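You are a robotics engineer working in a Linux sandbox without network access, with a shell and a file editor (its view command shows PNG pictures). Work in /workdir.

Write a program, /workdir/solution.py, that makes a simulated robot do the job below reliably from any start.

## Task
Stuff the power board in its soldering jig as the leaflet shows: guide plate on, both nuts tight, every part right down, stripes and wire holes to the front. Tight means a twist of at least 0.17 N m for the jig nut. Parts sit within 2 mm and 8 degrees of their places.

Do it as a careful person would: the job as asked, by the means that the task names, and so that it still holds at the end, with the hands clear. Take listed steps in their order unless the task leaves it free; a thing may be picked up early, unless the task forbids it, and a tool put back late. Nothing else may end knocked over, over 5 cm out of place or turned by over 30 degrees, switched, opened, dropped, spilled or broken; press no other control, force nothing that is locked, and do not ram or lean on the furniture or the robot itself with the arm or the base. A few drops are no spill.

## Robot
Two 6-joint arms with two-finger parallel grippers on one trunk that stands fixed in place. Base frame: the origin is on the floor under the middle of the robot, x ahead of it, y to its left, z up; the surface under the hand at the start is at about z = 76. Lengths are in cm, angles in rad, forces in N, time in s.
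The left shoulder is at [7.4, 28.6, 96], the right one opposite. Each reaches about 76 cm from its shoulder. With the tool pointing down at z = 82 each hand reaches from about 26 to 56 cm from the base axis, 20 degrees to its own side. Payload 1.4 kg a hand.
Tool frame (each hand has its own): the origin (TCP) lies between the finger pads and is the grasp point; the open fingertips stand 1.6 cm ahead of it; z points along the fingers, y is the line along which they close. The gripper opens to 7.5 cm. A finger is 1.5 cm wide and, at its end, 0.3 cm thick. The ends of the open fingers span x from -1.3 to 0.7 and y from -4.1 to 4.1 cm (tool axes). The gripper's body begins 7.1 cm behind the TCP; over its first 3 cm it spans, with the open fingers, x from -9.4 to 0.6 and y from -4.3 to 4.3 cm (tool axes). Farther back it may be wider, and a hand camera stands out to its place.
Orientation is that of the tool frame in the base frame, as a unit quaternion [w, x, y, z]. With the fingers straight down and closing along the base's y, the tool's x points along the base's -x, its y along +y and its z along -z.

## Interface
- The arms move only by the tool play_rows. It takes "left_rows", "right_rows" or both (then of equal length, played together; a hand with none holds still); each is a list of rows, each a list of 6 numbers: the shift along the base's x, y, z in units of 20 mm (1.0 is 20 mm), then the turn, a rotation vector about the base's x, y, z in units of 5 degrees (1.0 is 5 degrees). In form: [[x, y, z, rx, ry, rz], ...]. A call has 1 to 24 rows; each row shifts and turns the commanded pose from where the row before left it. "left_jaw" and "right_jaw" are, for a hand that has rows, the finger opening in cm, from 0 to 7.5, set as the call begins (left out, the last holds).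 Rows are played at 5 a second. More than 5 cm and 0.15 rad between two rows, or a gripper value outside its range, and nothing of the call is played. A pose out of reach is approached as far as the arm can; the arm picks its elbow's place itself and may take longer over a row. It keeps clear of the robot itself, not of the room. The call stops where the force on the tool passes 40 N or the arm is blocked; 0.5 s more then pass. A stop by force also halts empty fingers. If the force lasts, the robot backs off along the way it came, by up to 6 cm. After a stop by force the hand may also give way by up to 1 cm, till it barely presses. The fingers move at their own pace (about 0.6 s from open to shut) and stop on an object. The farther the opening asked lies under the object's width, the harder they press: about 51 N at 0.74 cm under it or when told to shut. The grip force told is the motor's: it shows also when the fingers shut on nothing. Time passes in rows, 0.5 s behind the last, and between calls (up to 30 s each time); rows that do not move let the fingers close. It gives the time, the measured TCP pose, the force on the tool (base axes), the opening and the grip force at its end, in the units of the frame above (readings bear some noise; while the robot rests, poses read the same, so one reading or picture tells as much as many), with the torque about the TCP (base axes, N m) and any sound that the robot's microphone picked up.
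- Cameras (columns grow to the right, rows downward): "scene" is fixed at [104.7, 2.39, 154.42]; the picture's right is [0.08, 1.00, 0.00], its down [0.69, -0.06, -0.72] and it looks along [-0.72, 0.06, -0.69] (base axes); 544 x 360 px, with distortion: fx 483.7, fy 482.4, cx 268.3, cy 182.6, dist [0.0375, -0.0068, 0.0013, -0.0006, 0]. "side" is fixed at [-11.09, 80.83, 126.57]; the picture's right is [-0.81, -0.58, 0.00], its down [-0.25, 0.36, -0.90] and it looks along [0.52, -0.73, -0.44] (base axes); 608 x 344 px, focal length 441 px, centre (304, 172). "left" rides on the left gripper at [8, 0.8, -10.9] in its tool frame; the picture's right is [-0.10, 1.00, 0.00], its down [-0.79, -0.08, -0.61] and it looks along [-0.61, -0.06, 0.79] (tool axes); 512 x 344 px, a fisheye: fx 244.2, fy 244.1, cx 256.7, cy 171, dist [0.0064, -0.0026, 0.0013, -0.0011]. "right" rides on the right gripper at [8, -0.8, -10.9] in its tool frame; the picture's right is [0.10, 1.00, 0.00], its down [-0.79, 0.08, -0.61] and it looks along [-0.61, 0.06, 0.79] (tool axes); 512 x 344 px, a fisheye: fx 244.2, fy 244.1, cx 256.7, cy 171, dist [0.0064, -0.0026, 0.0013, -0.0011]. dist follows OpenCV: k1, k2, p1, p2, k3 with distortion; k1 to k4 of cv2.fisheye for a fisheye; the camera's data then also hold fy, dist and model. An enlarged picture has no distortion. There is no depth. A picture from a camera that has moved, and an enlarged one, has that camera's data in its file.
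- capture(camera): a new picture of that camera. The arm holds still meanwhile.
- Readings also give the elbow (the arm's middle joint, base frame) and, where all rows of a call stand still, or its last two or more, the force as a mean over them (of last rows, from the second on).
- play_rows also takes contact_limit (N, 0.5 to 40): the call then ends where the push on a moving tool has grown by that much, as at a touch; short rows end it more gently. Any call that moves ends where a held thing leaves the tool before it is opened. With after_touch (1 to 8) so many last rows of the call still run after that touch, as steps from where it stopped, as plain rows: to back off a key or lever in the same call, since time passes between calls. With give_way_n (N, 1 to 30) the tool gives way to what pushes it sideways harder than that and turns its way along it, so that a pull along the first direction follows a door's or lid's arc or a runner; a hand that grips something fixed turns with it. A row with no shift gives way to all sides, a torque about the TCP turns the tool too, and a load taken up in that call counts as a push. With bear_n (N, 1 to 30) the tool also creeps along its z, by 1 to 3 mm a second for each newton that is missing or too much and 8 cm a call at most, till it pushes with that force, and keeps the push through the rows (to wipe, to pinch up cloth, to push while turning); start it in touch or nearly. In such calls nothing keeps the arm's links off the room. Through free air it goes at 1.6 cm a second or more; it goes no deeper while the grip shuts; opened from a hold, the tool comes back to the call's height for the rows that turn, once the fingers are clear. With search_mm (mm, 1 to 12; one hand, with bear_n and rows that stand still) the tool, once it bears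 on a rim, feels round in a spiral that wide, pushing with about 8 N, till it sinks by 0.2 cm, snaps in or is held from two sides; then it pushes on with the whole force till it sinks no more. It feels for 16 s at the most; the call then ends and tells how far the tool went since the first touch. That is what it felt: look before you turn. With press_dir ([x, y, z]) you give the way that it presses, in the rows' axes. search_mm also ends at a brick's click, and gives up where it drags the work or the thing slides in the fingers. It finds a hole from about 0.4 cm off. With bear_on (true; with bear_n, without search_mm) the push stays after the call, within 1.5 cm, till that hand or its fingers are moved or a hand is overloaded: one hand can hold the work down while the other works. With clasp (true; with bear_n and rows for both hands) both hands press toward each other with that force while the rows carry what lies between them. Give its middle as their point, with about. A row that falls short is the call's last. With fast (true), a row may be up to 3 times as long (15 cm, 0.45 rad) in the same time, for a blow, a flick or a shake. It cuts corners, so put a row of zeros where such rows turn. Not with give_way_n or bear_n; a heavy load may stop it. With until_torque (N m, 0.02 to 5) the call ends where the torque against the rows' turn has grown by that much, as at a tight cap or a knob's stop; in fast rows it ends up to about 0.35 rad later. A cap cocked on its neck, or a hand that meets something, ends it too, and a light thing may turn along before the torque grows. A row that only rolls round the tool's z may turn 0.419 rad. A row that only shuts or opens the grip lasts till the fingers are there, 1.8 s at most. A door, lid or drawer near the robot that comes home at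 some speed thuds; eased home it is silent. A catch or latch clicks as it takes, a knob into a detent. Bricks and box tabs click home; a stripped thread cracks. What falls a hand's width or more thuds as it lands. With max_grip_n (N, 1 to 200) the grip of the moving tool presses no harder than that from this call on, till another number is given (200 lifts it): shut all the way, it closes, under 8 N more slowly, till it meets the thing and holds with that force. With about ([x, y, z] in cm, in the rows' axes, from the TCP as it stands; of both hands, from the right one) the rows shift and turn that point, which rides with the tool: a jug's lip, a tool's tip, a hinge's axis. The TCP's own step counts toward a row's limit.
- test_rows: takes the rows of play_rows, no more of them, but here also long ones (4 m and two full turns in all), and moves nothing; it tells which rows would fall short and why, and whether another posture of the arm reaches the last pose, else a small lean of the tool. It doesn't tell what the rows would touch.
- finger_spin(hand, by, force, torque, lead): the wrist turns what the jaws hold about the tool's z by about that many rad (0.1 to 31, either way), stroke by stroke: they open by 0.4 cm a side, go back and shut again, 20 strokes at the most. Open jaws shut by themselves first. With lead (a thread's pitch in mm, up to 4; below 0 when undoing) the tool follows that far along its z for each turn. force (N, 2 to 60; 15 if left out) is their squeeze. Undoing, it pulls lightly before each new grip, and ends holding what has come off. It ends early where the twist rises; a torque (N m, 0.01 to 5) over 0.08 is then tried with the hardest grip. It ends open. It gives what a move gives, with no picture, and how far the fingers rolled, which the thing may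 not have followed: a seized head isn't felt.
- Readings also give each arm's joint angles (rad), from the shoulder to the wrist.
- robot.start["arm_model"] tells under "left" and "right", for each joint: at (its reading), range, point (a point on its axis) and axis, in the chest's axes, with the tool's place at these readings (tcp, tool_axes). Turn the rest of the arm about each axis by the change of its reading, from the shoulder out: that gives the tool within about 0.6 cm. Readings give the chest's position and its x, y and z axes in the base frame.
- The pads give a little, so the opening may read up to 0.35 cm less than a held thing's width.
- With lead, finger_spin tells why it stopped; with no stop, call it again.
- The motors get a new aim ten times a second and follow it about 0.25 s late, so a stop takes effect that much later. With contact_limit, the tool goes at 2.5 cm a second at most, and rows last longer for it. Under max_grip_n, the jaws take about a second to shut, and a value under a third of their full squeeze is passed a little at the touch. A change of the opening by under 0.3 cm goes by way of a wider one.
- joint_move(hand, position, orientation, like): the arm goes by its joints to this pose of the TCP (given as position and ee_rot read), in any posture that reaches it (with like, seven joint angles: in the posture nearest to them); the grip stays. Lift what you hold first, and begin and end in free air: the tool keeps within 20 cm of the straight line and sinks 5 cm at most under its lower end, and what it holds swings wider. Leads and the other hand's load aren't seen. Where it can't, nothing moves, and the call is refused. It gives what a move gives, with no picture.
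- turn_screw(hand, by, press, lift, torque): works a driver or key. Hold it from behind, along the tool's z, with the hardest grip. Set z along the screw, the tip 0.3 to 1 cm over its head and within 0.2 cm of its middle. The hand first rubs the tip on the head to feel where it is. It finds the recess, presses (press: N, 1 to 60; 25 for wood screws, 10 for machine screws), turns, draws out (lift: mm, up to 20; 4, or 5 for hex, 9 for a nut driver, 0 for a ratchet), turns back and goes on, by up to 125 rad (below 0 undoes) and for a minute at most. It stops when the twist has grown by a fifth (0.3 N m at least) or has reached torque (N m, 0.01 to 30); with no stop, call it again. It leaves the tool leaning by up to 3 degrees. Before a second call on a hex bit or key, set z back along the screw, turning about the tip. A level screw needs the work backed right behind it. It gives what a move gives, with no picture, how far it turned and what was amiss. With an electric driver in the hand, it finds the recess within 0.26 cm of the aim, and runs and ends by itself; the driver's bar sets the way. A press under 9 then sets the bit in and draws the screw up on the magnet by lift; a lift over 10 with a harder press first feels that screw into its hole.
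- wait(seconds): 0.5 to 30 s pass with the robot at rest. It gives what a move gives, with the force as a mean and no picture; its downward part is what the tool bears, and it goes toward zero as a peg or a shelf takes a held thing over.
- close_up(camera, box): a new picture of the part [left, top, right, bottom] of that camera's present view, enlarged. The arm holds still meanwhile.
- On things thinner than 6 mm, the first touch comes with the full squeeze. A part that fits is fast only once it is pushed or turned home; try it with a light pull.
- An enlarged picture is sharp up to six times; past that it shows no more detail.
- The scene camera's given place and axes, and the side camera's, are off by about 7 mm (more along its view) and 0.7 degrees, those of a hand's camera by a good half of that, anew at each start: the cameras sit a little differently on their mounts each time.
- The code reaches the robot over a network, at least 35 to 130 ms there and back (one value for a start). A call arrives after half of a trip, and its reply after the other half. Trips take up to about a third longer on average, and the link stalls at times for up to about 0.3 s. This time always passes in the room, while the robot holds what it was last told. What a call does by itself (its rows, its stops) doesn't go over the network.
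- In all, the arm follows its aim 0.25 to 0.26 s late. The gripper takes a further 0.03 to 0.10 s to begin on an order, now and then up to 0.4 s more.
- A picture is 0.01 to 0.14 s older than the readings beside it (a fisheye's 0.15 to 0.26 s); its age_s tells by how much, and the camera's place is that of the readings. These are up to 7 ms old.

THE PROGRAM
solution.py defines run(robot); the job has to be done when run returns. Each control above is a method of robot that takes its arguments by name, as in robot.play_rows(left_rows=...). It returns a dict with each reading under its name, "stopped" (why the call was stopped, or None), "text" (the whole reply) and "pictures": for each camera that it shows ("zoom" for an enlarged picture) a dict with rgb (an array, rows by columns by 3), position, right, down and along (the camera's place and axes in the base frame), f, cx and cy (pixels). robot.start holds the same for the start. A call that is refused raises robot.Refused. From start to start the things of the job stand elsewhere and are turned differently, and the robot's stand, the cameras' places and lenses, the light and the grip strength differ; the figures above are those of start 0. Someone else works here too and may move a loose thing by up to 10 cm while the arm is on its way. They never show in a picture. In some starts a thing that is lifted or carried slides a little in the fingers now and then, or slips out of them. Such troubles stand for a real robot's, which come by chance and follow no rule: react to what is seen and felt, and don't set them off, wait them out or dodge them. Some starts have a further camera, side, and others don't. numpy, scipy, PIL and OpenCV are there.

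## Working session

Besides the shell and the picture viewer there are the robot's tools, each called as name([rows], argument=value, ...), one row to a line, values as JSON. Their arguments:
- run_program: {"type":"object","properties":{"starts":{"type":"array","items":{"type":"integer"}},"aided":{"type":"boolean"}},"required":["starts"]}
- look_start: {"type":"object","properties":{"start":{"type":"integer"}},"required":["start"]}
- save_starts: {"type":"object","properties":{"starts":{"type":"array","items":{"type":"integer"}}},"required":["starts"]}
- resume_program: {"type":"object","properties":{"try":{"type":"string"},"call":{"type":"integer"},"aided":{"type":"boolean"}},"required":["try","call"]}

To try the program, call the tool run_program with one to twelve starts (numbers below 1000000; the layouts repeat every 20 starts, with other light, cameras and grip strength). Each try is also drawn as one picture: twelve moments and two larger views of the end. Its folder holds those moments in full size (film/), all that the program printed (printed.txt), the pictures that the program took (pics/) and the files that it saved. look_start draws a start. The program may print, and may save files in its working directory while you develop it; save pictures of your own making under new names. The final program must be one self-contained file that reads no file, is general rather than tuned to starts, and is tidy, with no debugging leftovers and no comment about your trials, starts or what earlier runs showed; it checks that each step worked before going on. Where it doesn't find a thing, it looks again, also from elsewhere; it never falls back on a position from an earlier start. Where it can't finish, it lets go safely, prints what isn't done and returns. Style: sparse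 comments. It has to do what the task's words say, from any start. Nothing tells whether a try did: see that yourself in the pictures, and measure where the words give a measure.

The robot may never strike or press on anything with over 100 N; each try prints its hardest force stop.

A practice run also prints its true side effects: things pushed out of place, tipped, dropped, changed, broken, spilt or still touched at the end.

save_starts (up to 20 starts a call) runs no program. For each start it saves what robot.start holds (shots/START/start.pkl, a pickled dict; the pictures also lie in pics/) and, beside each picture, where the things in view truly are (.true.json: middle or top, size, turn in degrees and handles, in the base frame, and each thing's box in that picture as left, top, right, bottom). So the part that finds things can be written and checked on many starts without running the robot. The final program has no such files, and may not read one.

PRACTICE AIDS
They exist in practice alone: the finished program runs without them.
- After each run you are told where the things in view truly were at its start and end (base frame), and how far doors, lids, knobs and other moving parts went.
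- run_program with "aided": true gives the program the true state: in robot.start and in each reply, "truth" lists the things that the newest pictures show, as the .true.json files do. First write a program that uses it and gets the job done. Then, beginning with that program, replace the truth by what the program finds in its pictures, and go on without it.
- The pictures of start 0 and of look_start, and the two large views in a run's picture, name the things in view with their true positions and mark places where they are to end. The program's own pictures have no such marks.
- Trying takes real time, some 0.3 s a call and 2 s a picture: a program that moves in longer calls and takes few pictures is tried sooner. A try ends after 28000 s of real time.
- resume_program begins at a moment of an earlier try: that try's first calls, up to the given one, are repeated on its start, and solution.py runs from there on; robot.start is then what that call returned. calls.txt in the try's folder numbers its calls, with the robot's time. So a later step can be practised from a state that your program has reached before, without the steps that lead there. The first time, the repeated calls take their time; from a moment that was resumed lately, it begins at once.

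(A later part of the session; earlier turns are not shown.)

View /workdir/v/a.png

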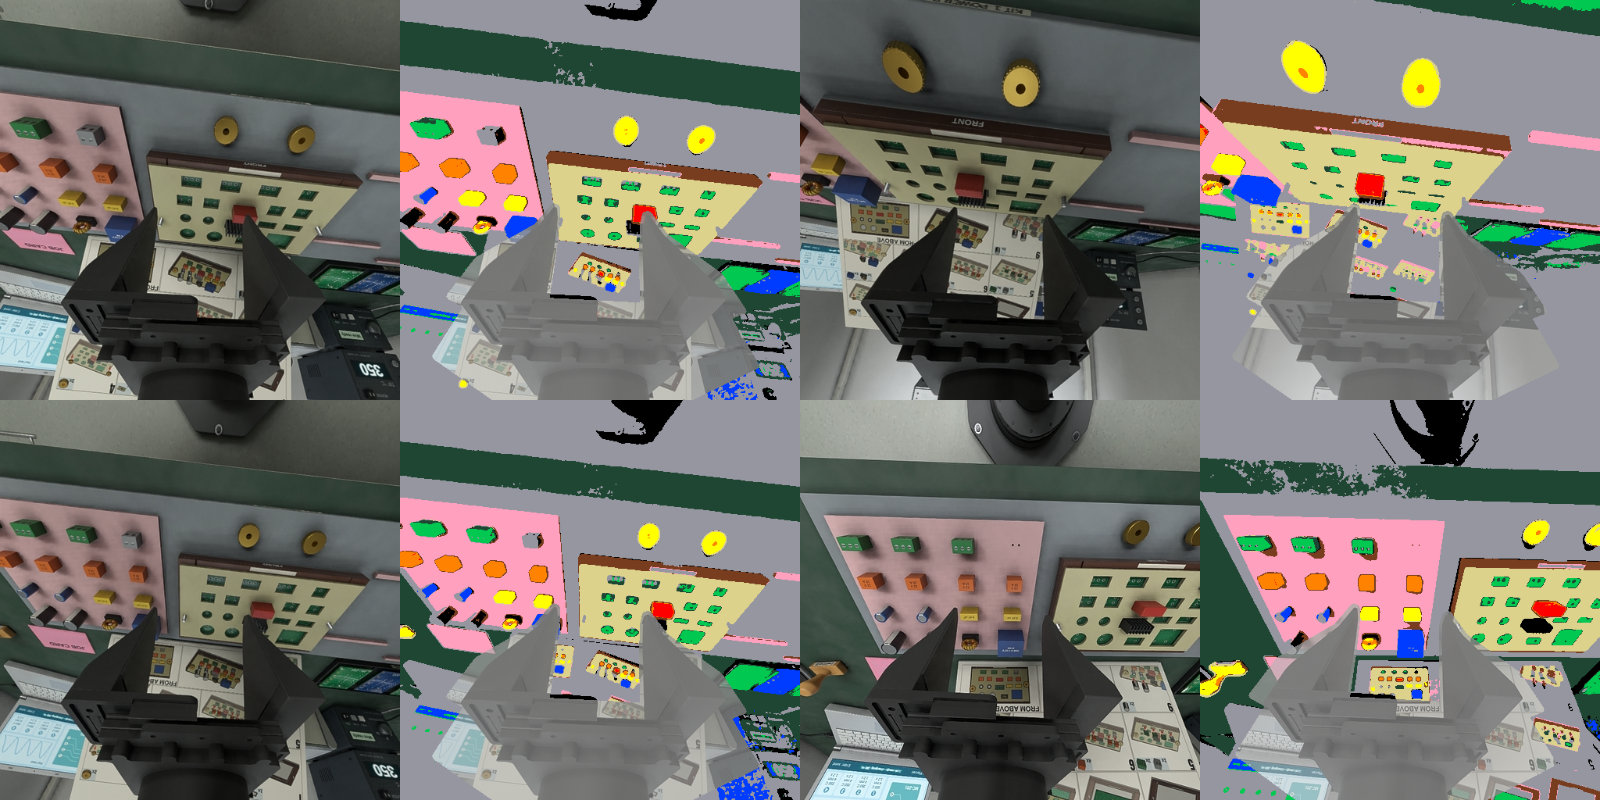

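```bash
cd /workdir && wc -l src/*.py && cat src/a_geom.py && cat build.py harness.py
```

```text
  136 src/a_geom.py
  331 src/a_look.py
  125 src/b_view.py
  309 src/c_arm.py
  430 src/d_job.py
 1331 total
import copy
import itertools

import cv2
import numpy as np
from numpy.linalg import inv, norm
from scipy.spatial.transform import Rotation

DOWN = np.diag([-1.0, 1.0, -1.0])


def rot(vector):
    return cv2.Rodrigues(np.array(vector, float))[0]


def rotvec(R):
    return Rotation.from_matrix(R).as_rotvec()


def rx(degrees):
    return rot([np.radians(degrees), 0, 0])


def ry(degrees):
    return rot([0, np.radians(degrees), 0])


def rz(degrees):
    return rot([0, 0, np.radians(degrees)])


def pose(p=(0, 0, 0), R=np.eye(3)):
    T = np.eye(4)
    T[:3, :3], T[:3, 3] = R, p
    return T


def nudge(v):
    return pose(v[:3], rot(v[3:]))


def gap(A, B):
    """Shift and turn that take pose A to pose B, in A's axes."""
    D = inv(A) @ B
    return np.r_[D[:3, 3], rotvec(D[:3, :3])]


def apply(T, X):
    return np.asarray(X, float) @ T[:3, :3].T + T[:3, 3]


def raised(T, height):
    return pose((0, 0, height)) @ T


def levelled(T):
    return pose(T[:3, 3], rz(yaw_of(T)))


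def apart(A, B):
    return norm(A[:2, 3] - B[:2, 3])


def yaw_of(T):
    return np.degrees(np.arctan2(T[1, 0] - T[0, 1], T[0, 0] + T[1, 1]))


def tilt_of(T):
    return np.degrees(np.arccos(np.clip(T[2, 2], -1, 1)))


# An edge model has a row for each point: place, tangent, and the sign of the step in brightness toward the
# tangent's right as seen from the camera (0 if unknown). Outlines run so that their right is outward.
# A sign of size COLOUR stands for a step in how much a pixel has of the thing's colour.
COLOUR = 2


def signed(edges, sign):
    return np.c_[edges[:, :6], np.full(len(edges), sign)]


def line(a, b, n, sign=0):
    a, b = np.array(a, float), np.array(b, float)
    t = (np.arange(n)[:, None] + 1) / (n + 1)
    return np.c_[a + (b - a) * t, np.tile(np.r_[(b - a) / norm(b - a), sign], (n, 1))]


def corners(x, y, w, h, z):
    return np.array([(x + i * w / 2, y + j * h / 2, z) for i, j in ((-1, -1), (1, -1), (1, 1), (-1, 1))])


def outline(x, y, w, h, z, sign=0, step=0.3):
    c = corners(x, y, w, h, z)
    return np.vstack([line(c[i - 1], c[i], max(2, int(norm(c[i] - c[i - 1]) / step)), sign) for i in range(4)])


def ring(x, y, r, z, sign=0, n=24):
    a = np.arange(n) * 2 * np.pi / n
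    return np.c_[x + r * np.cos(a), y + r * np.sin(a), z + 0 * a, -np.sin(a), np.cos(a), 0 * a, sign + 0 * a]


def facing(edges, eye):
    """Which points of a level outline belong to a wall that the eye sees from outside."""
    return ((eye[:2] - edges[:, :2]) * np.c_[edges[:, 4], -edges[:, 3]]).sum(1) > 0


def lowered(edges, depth):
    return edges - np.outer(np.broadcast_to(depth, len(edges)), [0, 0, 1, 0, 0, 0, 0])


def unblocked(edges, eye, blocks):
    """The points that the eye sees past some upright blocks, each given as (x, y, length, width, top)."""
    bounds = np.array([[(x - w / 2 - 0.15, y - h / 2 - 0.15, -1), (x + w / 2 + 0.15, y + h / 2 + 0.15, top + 0.1)]
                       for x, y, w, h, top in blocks])
    X = edges[:, None, None, :3]
    t = (bounds - X) / (eye - X + 1e-9)
    enter, leave = t.min(2).max(2), t.max(2).min(2)
    return edges[~((enter < leave) & (leave > 0)).any(1)]


def prism(eye, w, h, top, foot, round_=False, step=0.15):
    """Silhouette of an upright block or cylinder, and the edges inside it."""
    if round_:
        rim = ring(0, 0, w / 2, top, n=int(np.pi * w / step))
        half = np.arccos(min(w / 2 / norm(eye[:2]), 1))
        posts = [(w / 2 * np.cos(a), w / 2 * np.sin(a)) for a in np.arctan2(eye[1], eye[0]) + np.array([-half, half])]
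        sides = [line((*posts[0], top), (*posts[0], foot), 10), line((*posts[1], foot), (*posts[1], top), 10)]
    else:
        rim = outline(0, 0, w, h, top, step=step)
        c = corners(0, 0, w, h, top)
        seen = [eye[0] < -w / 2, eye[1] < -h / 2, eye[0] > w / 2, eye[1] > h / 2]
        down = np.array([0, 0, foot - top])
        sides = [line(*((c[i], c[i] + down) if seen[(i + 1) % 4] else (c[i] + down, c[i])), 10)
                 for i in range(4) if seen[i] != seen[(i + 1) % 4]]
    near = facing(rim, eye)
    return np.vstack([lowered(rim, near * (top - foot))] + sides), rim[near]
import sys,glob
src=''.join(open(f).read() for f in sorted(glob.glob('/workdir/src/*.py')))
if len(sys.argv)>1:
    src+=open('/workdir/harness.py').read()+'\n'+open(sys.argv[1]).read()
compile(src,'s','exec'); open('/workdir/solution.py','w').write(src)


import pickle, time, traceback, sys
np.set_printoptions(linewidth=200, suppress=True, precision=2)
class Dev:
    calls = 0; views = []; moves = []; clock = 0; n = 0; t0 = time.time(); infos = {}
def say(*a): print('[%d %.0fs]' % (Dev.calls, Dev.clock), *a, file=open('log.txt', 'a'))
def tell(*a): say(*a); print('[%d %.0fs]' % (Dev.calls, Dev.clock), *a)
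def note(arm, word, home, corner):
    say(word, apply(inv(home) @ arm.tool @ arm.local, corner) - corner, arm.held_off(home), 'F', np.array(arm.reply[arm.side + '_ft_force']))
class Spy:
    def __init__(s, r): s._r = r; s.start = r.start; s.Refused = r.Refused
    def __getattr__(s, k):
        f = getattr(s._r, k)
        def g(**kw):
            r = f(**kw); Dev.calls += 1; Dev.clock = r.get('clock', Dev.clock)
            if 'truth' in r: Dev.truth = r['truth']
            if r.get('stopped') or k not in ('play_rows', 'close_up', 'capture') or 'bear_n' in kw or 'sound' in r['text'] or 'heard' in r['text']:
                say('CALL', k, {a: b for a, b in kw.items() if 'rows' not in a}, [l for l in r['text'].split('\n') if not l.startswith(('left_', 'right_', 'chest', 'clock', 'left j', 'right j'))])
            return r
        return g
def flush():
    for v in Dev.views:
        im = v.rgb.copy()
        im[v.hidden > 0] = im[v.hidden > 0] * 0.8
        for T, e, share in v.marks:
            for u in v.project(T, e[:, :3]):
                if np.abs(u).max() < 3000: cv2.circle(im, (int(u[0] * 16), int(u[1] * 16)), 10, (255, 0, 255) if share > 0.6 else (255, 0, 0), -1, cv2.LINE_AA, 4)
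        cv2.putText(im, '%d %s' % (v.call, ' '.join('%.2f' % m[2] for m in v.marks)), (4, 14), 0, 0.45, (255, 255, 0), 1)
        cv2.imwrite('o%04d.jpg' % v.call, im[:, :, ::-1])
        ok, png = cv2.imencode('.png', v.rgb)
        pickle.dump(dict(png=png, f=v.f, c=v.centre, world=v.world, marks=[(m[0], m[2]) for m in v.marks], **v.info), open('d%04d.pkl' % v.call, 'wb'))
    Dev.views = []
_look, _fit, _play = Arm.look, View.fit, Arm.play
def look(s, *a, **k):
    flush()
    v = _look(s, *a, **k); v.call = Dev.calls; v.marks = []
    job = Dev.job
    v.info = dict(side=s.side, eye=s.eye, tool=s.tool, opening=s.opening, grey=s.grey, q=s.q, load=s.load and s.load.name, local=s.local,
                  plate=job.plate.place, jig=job.jig.place, blocks=list(job.plate.blocks))
    Dev.views.append(v); return v
def fit(s, T, model, spread, reaches=(6, 3, 1.5), *a, **k):
    T, share = _fit(s, T, model, spread, reaches, *a, **k)
    if reaches[-1] < 3 and hasattr(s, 'marks'): s.marks.append((T, model(inv(T)[:3, 3]) if callable(model) else model, share))
    return T, share
def play(s, commands, *a, **k):
    q, c, b = s.q, s.command, s.band
    r = _play(s, commands, *a, **k)
    Dev.moves.append((Dev.calls, s.side, q, c, np.array(commands), s.q, b, k.get('free', True), s.tool, s.reply.get(s.side + '_ft_force') + s.reply[s.side + '_wrist_torque'] + s.reply[s.side + '_position'] + s.reply[s.side + '_joint angles'], sys._getframe(1).f_code.co_name))
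    return r
Arm.look, View.fit, Arm.play = look, fit, play
def show(T): return np.r_[T[:3, 3], np.degrees(rotvec(T[:3, :3]))]
def trace(cls, name, fmt):
    f = getattr(cls, name)
    def g(s, *a, **k):
        n = Dev.calls; r = f(s, *a, **k); say(name, fmt(s, a, k, r, Dev.calls - n)); return r
    setattr(cls, name, g)
trace(Arm, 'settle', lambda s, a, k, r, n: (bool(s.near(*a[:3], k.get('arc', False))), n, s.miss(a[0], a[2], k.get('arc', False))[0]))
trace(Arm, 'go', lambda s, a, k, r, n: (s.side, a[-1][:3, 3], 'miss', s.miss(a[-1], (0, 0, 0))[0]))
trace(Arm, 'grip', lambda s, a, k, r, n: (a, s.opening, s.squeeze))
trace(Arm, 'held_off', lambda s, a, k, r, n: r)
trace(Job, 'sight_small', lambda s, a, k, r, n: (a[1].name, gap(s.plate.place, a[1].place) * [1, 1, 1, 57, 57, 57]))
trace(Job, 'sight_large', lambda s, a, k, r, n: (a[1].name, gap(s.jig.place, a[1].place) * [1, 1, 1, 57, 57, 57]))
trace(Job, 'take_stock', lambda s, a, k, r, n: n and [(p.name[:5], gap(s.plate.place, p.place)[:3]) for p in s.loose])
_observe, _check = Arm.observe, Job.check_load
def observe(s, view, *a, **k):
    T = s.tool; r = _observe(s, view, *a, **k); say('observe', s.side, -s.miss(T, (0, 0, 0))[0], view.points); return r
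def check(s, arm, view):
    L = arm.local; _check(s, arm, view); say('load', arm.load.name, 'NOT SEEN' if L is arm.local else gap(L, arm.local) * [1, 1, 1, 57, 57, 57], '%.2f' % view.marks[-1][2], view.points)
Arm.observe, Job.check_load = observe, check
def run(robot):
    robot = Spy(robot)
    Dev.job = job = Job(robot)
    Dev.robot = robot
    try:
        script(job)
    except Exception:
        traceback.print_exc(file=sys.stdout)
    flush()
    pickle.dump(Dev.moves, open('moves.pkl', 'wb'))
    tell('END wall %.0f' % (time.time() - Dev.t0))
```

```bash
cd /workdir && cat src/a_look.py
```

```text
# Colours relative to the fingers' grey: red against green, yellow against blue, brightness.
PALETTE = [("grey", (-0.05, -0.07, 0.19)), ("grey", (-0.03, -0.05, 0.28)), ("grey", (-0.04, -0.03, 0.08)),
           ("black", (0.0, 0.0, -0.03)), ("black", (0.0, 0.05, -0.15)), ("black", (0.15, 0.05, -0.1)),
           ("bench", (-0.27, 0.0, 0.06)), ("bench", (-0.2, 0.05, -0.05)),
           ("green", (-0.55, 0.0, 0.15)), ("green", (-0.9, 0.05, 0.1)), ("green", (-0.3, -0.02, 0.22)),
           ("green", (-0.55, 0.2, 0.05)),
           ("khaki", (0.03, 0.25, 0.22)), ("khaki", (0.04, 0.3, 0.12)),
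           ("brown", (0.3, 0.2, 0.05)), ("brown", (0.38, 0.3, -0.05)), ("brown", (0.2, 0.12, 0.08)),
           ("pink", (0.18, 0.05, 0.23)), ("pink", (0.25, 0.12, 0.18)),
           ("red", (1.05, 0.55, 0.1)), ("orange", (0.75, 0.73, 0.15)),
           ("yellow", (0.24, 0.75, 0.17)),
           ("blue", (-0.25, -0.65, 0.1)), ("blue", (-0.05, -0.35, 0.03))]

# The inner edge, tip and outer edge of a finger in tool axes, y measured from its pad.
FINGER = [((-2.29, 0.01, -0.43), (-0.55, 0, 1.6), 10), ((-0.55, 0, 1.6), (0.45, 0, 1.6), 6),
          ((0.48, 0.02, 1.67), (0.55, 0.17, 1.67), 3), ((0.6, 0.305, 1.42), (0.58, 0.84, -1.48), 10)]
FINGER_HULLS = [[(0.65, 0.3, 1.67), (0.5, 0, 1.67), (-0.55, 0, 1.6), (-2.3, 0, -0.4), (0.8, 0.75, -1.5), (0.8, 0, -1.5)],
                [(-2.3, 0, -0.4), (0.8, 0.75, -1.5), (0.8, 0, -1.5), (1.1, 2.6, -5), (1.1, 2.6, -7), (1.1, 0, -7), (-7, 0.2, -6)]]
GRIPPER_BODY = [(x, y, z) for x in (-9, 1.0) for y in (-5.5, 5.5) for z in (-6.9, -9)]
PAD = np.array([-0.2, 0, 1.2])


def finger_edges(opening):
    left = [line(*[np.multiply(p, (1, -1, 1)) - (0, opening / 2, 0) for p in (b, a)], n, 1) for a, b, n in FINGER]
    right = [line(*[np.add(p, (0, opening / 2, 0)) for p in (a, b)], n, 1) for a, b, n in FINGER]
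    return np.vstack(left + right) * [1, 1, 1, 1, 1, 1, -1]


def hold(point, lean):
    """A grasp in a thing's axes: the fingers close along its length and the camera is at its front."""
    return pose(point, rz(90) @ ry(-lean) @ DOWN)


def inside(x, y, cx, cy, w, h):
    return (abs(x - cx) < w / 2) & (abs(y - cy) < h / 2)


# The kit. Each thing's axes: x along its length, -y to its front, z up.

WINDOWS = {
    "two-way terminal": [(-7.2, -5.1)],
    "three-way terminal": [(-2.4, -5.1), (2.4, -5.1), (7.2, -5.1)],
    "relay": [(-8.0, -2.2), (-4.4, -2.2), (4.4, -2.2), (8.0, -2.2)],
    "small capacitor": [(4.4, 1.0), (7.8, 1.0)],
    "film capacitor": [(-8.0, 0.6), (-4.2, 0.6)],
    "ring choke": [(-2.0, 4.8)],
    "transformer": [(-7.2, 4.0)],
    "large capacitor": [(3.0, 4.5), (7.4, 4.5)],
}
SIZES = {"two-way terminal": (1.8, 1.4, 2.1), "three-way terminal": (2.4, 1.4, 2.1), "relay": (2.0, 1.6, 2.1),
         "small capacitor": (1.6, 1.6, 2.5), "film capacitor": (2.6, 1.2, 2.2), "ring choke": (2.8, 1.6, 3.3),
         "transformer": (4.2, 3.5, 3.1), "large capacitor": (2.5, 2.5, 3.5), "nut": (2.4, 2.4, 0.8)}
ROUND = ("small capacitor", "large capacitor")
STUDS = [(-11.4, 0.0), (11.4, 1.8)]
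SINK = (0.0, 1.2, 3.4, 1.4)
HANDLE = (0.0, -2.0, 3.0, 1.4)
# Heights above the guide plate's top, once that is on.
BOARD_TOP, FOAM_TOP, MAT_TOP, TIGHT_NUT_TOP = -0.7, -2.2, -2.7, 1.2


class Large:
    cell, extent, levels, enough = 0.3, 15.5, (0,), 0.2
    hang, looks, place = 3.0, (5.0, 2.2), None

    def image(self, view):
        return view.contrast(*self.colours)

    def hide(self, view, T):
        view.hide(T, self.rim[:, :3], 4)
        x, y, w, h, top = self.blocks[0]
        view.hide(T, np.vstack([corners(x, y, w, h, 0), corners(x, y, w, h, top)]))

    def match(self, view, T, slack, level=False):
        """Refines a pose that is within about slack cm of the thing's. Gives None if the thing isn't there."""
        turn = 0.03 * slack + 0.005
        spread = np.r_[[slack] * 3, [0.003 if level else turn] * 2, turn]
        reach = min(20.0, slack * view.f / max(T[2, 3], 10))
        if reach > 5:
            T, _ = view.fit(T, self.border, spread, np.geomspace(reach, 4, 4), self.image(view) * 30)
        T, share = view.fit(T, self.edges, spread, (4, 2.5, 1.5, 1.5), view.redness)
        if level:
            T, share = view.fit(T, self.edges, (1, 1, 1, 0.03, 0.03, 0.03), (1.5,), view.redness)
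        view.covariance = view.covariance * self.doubt ** 2
        return T if share > 0.6 and view.points > 40 else None

    def match_held(self, view, T):
        seen = self.match(view, T, 0.5)
        return self.match(view, T, 2.0) if seen is None else seen

    def seek(self, view, centre, radius, yaws):
        """Searches a view for the thing lying level near a point."""
        fits = []
        for T, turn in itertools.product(view.scan(self, centre, radius, yaws)[:1], (0, 180)[:1 + (np.ptp(yaws) > 180)]):
            fit = self.match(view, view.world @ T @ pose(R=rz(turn)), 2.0)
            if fit is not None:
                fits.append((view.points, fit))
        return self.match(view, max(fits, key=lambda f: f[0])[1], 0.3) if fits else None


class Plate(Large):
    name, colours, doubt = "guide plate", ("khaki",), 2
    length, grasp = HANDLE[2], hold((*HANDLE[:2], 2.3), 0)
    openings = [(x, y, SIZES[k][0] + 0.08, SIZES[k][1] + 0.08, k in ROUND) for k in WINDOWS for x, y in WINDOWS[k]]
    openings.append((0.0, 1.2, 3.78, 1.78, False))
    rims = np.vstack([ring(x, y, w / 2, 0, 1) if round_ else outline(x, y, w, h, 0, 1) for x, y, w, h, round_ in openings])
    rim = outline(0, 0, 24.4, 13.4, 0, -1, 0.6)

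    def __init__(self):
        self.blocks = [(*HANDLE, 2.2)]

    def edges(self, eye):
        return unblocked(np.vstack([self.rims, lowered(self.rim, 0.4 * facing(self.rim, eye))]), eye, self.blocks)

    def border(self, eye):
        rim = signed(self.rim, -COLOUR)
        return unblocked(np.vstack([signed(self.rims[::2], COLOUR), rim, rim]), eye, self.blocks)

    def stencil(self, x, y):
        holes = np.any([inside(x, y, *o[:4]) for o in self.openings], axis=0)
        return 2.0 * (inside(x, y, 0, 0, 24.4, 13.4) & ~holes) - inside(x, y, 0, 0, 25.4, 14.4)


class Board(Large):
    name, colours, doubt = "board", ("green",), 2
    length, grasp = SINK[2], hold((*SINK[:2], 2.7), 6)
    legs = {"two-way terminal": [(-0.4, 0), (0.4, 0)], "three-way terminal": [(-0.75, 0), (0, 0), (0.75, 0)],
            "relay": corners(0, 0, 1.2, 0.8, 0)[:, :2], "small capacitor": [(0, -0.375), (0, 0.375)],
            "film capacitor": [(-1, 0), (1, 0)], "ring choke": corners(0, 0, 1.8, 0.8, 0)[:, :2],
            "transformer": corners(0, 0, 2.0, 2.5, 0)[:, :2], "large capacitor": [(0, -0.5), (0, 0.5)]}
    pads = np.vstack([ring(x + i, y + j, 0.23, 0, -1, 6) for k, pins in legs.items() for x, y in WINDOWS[k] for i, j in pins])
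    rim = outline(0, 0, 20, 13, 0)
    blocks = [(*SINK, 2.6)]

    def edges(self, eye):
        return unblocked(np.vstack([self.pads, lowered(self.rim, 0.16 * facing(self.rim, eye))]), eye, self.blocks)

    def border(self, eye):
        return signed(self.rim, -COLOUR)

    def stencil(self, x, y):
        return 2.0 * (inside(x, y, 0, 0, 20, 13) & ~inside(x, y, *SINK)) - inside(x, y, 0, 0, 22, 15)


class Jig(Large):
    name, colours, doubt = "jig", ("brown",), 5
    rim = outline(0, 0, 24.96, 14.96, 0)
    label = np.vstack([outline(0, -7.15, 6, 0.5, 0, -1, 0.2), line((3, -7.3, 0), (3, -7, 0), 14, -1),
                       line((-3, -7, 0), (-3, -7.3, 0), 14, -1)])

    def edges(self, eye):
        return np.vstack([signed(self.rim[~facing(self.rim, eye + (0, -2, 0))], -COLOUR), self.label])

    def border(self, eye):
        foot = lowered(self.rim, 1.7 * facing(self.rim, eye))
        return np.vstack([signed(foot[::2], -COLOUR), signed(self.label[-28:], COLOUR)])

    def stencil(self, x, y):
        frame = inside(x, y, 0, 0, 25, 15) & ~inside(x, y, 0, 0, 19.4, 12.4) & ~inside(x, y, 0, -7.15, 6, 0.6)
        return 2.0 * frame - (inside(x, y, 0, 0, 27, 17) & ~inside(x, y, 0, 0, 16, 9))


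class Block:
    """A small thing. Its origin is the middle of its top."""
    cell, enough, round_, depth, looks = 0.1, 0.5, False, 0.45, (3.0, 1.5)
    yaws, yaw_spread, likely = np.arange(-75, 76, 15), 0.15, (24, 0, 0)

    def __init__(self, name, *colours):
        self.name, self.colours = name, colours
        self.length, self.width, self.height = SIZES[name]
        self.extent = np.hypot(self.length, self.width) / 2 + 0.5
        self.levels, self.hang, self.rests = (0, -self.height), self.height + 0.7, FOAM_TOP + self.height

    def at(self, place):
        piece = copy.copy(self)
        piece.place = place
        return piece

    def pinch(self, lean):
        """A grasp with the fingertips' lowest corner a set depth under the top."""
        return hold((0, 0, 0.7 * np.sin(np.radians(lean - 12)) - self.depth), lean) @ pose(-PAD)

    def hide(self, view, T):
        top = ring(0, 0, self.length / 2, 0, n=12)[:, :3] if self.round_ else corners(0, 0, self.length, self.width, 0)
        view.hide(T, np.vstack([top, top - (0, 0, self.height + 0.5)]))

    def image(self, view):
        return view.contrast(*self.colours)

    def stencil(self, x, y):
        return 2.0 * inside(x, y, 0, 0, self.length, self.width) - inside(x, y, 0, 0, self.length + 0.8, self.width + 0.8)

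    def border(self, eye):
        return signed(prism(eye, self.length, self.width, 0, -self.height, self.round_)[0], -COLOUR)

    def edges(self, eye):
        return np.vstack(prism(eye, self.length - 0.04, self.width - 0.04, -0.01, 0.01 - self.height))

    def marked(self, view, T):
        """Whether the colours tell it from other things of a like outline."""
        return True

    def fit(self, view, T, spread, sunk=0.0):
        """Refines a pose, of which the lowest cm may be sunk out of sight. Gives None if the thing isn't there."""
        def shown(model):
            return lambda eye: (lambda edges: edges[edges[:, 2] > sunk - self.height - 0.01])(model(eye))

        prior, colour, pixels, slack = T, view.contrast(*self.colours) * 30, view.f / max(T[2, 3], 5), max(spread[:2])
        if slack > 0.3:
            T, _ = view.fit(T, shown(self.border), spread, np.geomspace(max(slack * pixels, 3), 3, 3), colour)
        T, share = view.fit(T, shown(self.edges), spread, (max(0.2 * pixels, 3), 3, 2, 1.5), colour, 3, prior)
        return T if share > 0.65 and view.points > 20 else None

    def match(self, view, T, slack, height=0.4):
        T = self.fit(view, T, (slack, slack, height, 0.002, 0.002, self.yaw_spread))
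        return T if T is not None and self.marked(view, T) else None

    def match_held(self, view, T):
        turn = self.yaw_spread if self.round_ else 0.008
        seen = self.fit(view, T, (0.1, 0.2, 0.12, 0.02, 0.006, turn))
        return self.fit(view, T, (0.2, 0.6, 0.6, 0.15, 0.02, turn)) if seen is None else seen


class Terminal(Block):
    """A block with wire holes in its front."""

    def __init__(self, name, holes, *colours):
        super().__init__(name, *colours)
        front = pose((0, -self.width / 2, 0), rx(90))
        rims = np.vstack([outline(x, -0.7, 0.4, 0.56, 0, 1, 0.14) for x in holes])
        self.holes = np.c_[apply(front, rims[:, :3]), rims[:, 3:6] @ front[:3, :3].T, rims[:, 6]]
        self.spots = np.array([[(x, -self.width / 2, z) for x in holes] for z in (-0.7, -1.5)])

    def shows_front(self, eye):
        return bool(eye[1] < -0.3 * norm(eye))

    def edges(self, eye):
        body = prism(eye, self.length - 0.04, self.width - 0.04, -0.01, 0.06 - self.height)
        return np.vstack([*body] + [self.holes] * self.shows_front(eye))

    def marked(self, view, T):
        holes, wall = view.sample(view.project(T, self.spots))[..., 1]
        return not self.shows_front(inv(T)[:3, 3]) or (holes < 0.85 * wall).all()


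class Choke(Block):
    depth, enough = 1.3, 0.35
    MIDDLE, CORE, WINDING = np.array([0, 0, -1.4]), 0.75, 0.45

    def __init__(self, *args):
        super().__init__(*args)
        self.levels = (-0.7, -1.6)

    def stencil(self, x, y):
        return 2.0 * inside(x, y, 0, 0, 2.2, 1.0) - inside(x, y, 0, 0, 3.2, 2.0)

    def border(self, eye):
        return self.edges(eye)

    def edges(self, eye):
        base = signed(prism(eye, self.length - 0.03, self.width - 0.04, -2.33, 0.01 - self.height)[0], 1)
        toward = (eye - base[:, :3]) / norm(eye - base[:, :3], axis=1, keepdims=True)
        passing = base[:, None, :3] + toward[:, None] * np.arange(0, 4, 0.2)[:, None] - self.MIDDLE
        base = base[(np.hypot(norm(passing[..., ::2], axis=2) - self.CORE, passing[..., 1]) > 0.65).all(1)]
        a = np.radians(np.arange(-20, 201, 8))
        out, along = np.c_[np.cos(a), 0 * a, np.sin(a)], np.c_[-np.sin(a), 0 * a, np.cos(a)]
        core = self.MIDDLE + self.CORE * out
        side = np.cross(along, eye - core)
        side *= np.sign((side * out).sum(1, keepdims=True)) / norm(side, axis=1, keepdims=True)
        return np.vstack([base, np.c_[core + self.WINDING * side, np.cross(eye - core, side), np.full(len(a), -COLOUR)]])

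    def marked(self, view, T):
        return view.share_of(T, line((-1.3, -0.8, -2.5), (1.3, -0.8, -2.5), 12), "black", "bench", "brown") > 0.6


class Can(Block):
    """An upright capacitor with a bright top in a dark rim, and a stripe down its front."""
    round_, enough, depth, yaws = True, 0.3, 0.7, np.zeros(1)

    def __init__(self, name, disc, stripe, *colours):
        super().__init__(name, *colours)
        self.disc, self.stripe, self.levels = disc, stripe, (0,)

    def image(self, view):
        brightness = np.log(view.smooth[..., 0] + 10)
        bright = np.clip(5 * (brightness - cv2.GaussianBlur(brightness, (0, 0), 5)), -1, 1)
        return np.where(view.where("grey", "blue", "black"), bright, 0)

    def stencil(self, x, y):
        r = np.hypot(x, y)
        return 1.0 * (abs(r - self.disc + 0.2) < 0.15) - (abs(r - (self.disc + self.length / 2) / 2) < 0.09)

    def border(self, eye):
        disc = ring(0, 0, self.disc, 0, -1, 40)
        return disc[(disc[:, 1] > 0) | (abs(disc[:, 0]) > self.stripe + 0.05)]

    def edges(self, eye):
        r = self.length / 2
        rim = ring(0, 0, r - 0.02, -0.05, 1, 40)
        x, y = self.stripe, -np.sqrt(r ** 2 - self.stripe ** 2)
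        stripe = [line((-x, y, -0.3), (-x, y, -self.height), 12, -1), line((x, y, -self.height), (x, y, -0.3), 12, -1),
                  line((-x, y, -self.height), (x, y, -self.height), 6, -1)]
        return np.vstack([self.border(eye), rim[~facing(rim, eye)]] + stripe * int(eye[1] < -abs(eye[0]) / 2))

    def marked(self, view, T):
        wall = np.vstack([ring(0, 0, self.length / 2, z) for z in (-0.3, -0.7, -1.1)])
        wall = wall[facing(wall, inv(T)[:3, 3]) & (abs(wall[:, 0]) > self.stripe + 0.1)]
        return view.share_of(T, np.vstack([wall, ring(0, 0, self.disc + 0.1, 0)]), *self.colours) > 0.3


class Knurled(Block):
    round_, depth, yaws, yaw_spread, likely = True, 0.25, np.zeros(1), 0.002, (-2, -7, 0)

    def __init__(self, *args):
        super().__init__(*args)
        self.hang, self.rests = TIGHT_NUT_TOP + 1, MAT_TOP + TIGHT_NUT_TOP

    def stencil(self, x, y):
        r = np.hypot(x, y)
        return 2.0 * (r < 1.2) - (r < 1.6)

    def edges(self, eye):
        return np.vstack([prism(eye, 2.44, 2.44, -0.05, -0.8, True, step=0.3)[0], ring(0, 0, 0.32, 0, 1, 36)])


NUT = Knurled("nut", "yellow", "khaki")
PARTS = [Terminal("two-way terminal", (-0.41, 0.41), "grey"), Terminal("three-way terminal", (-0.74, 0, 0.74), "green", "bench"),
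         Block("relay", "orange", "red"), Can("small capacitor", 0.587, 0.305, "blue"), Block("film capacitor", "yellow"),
         Choke("ring choke", "orange", "yellow", "red"), Block("transformer", "blue"),
         Can("large capacitor", 1.04, 0.48, "black", "brown", "bench")]
```

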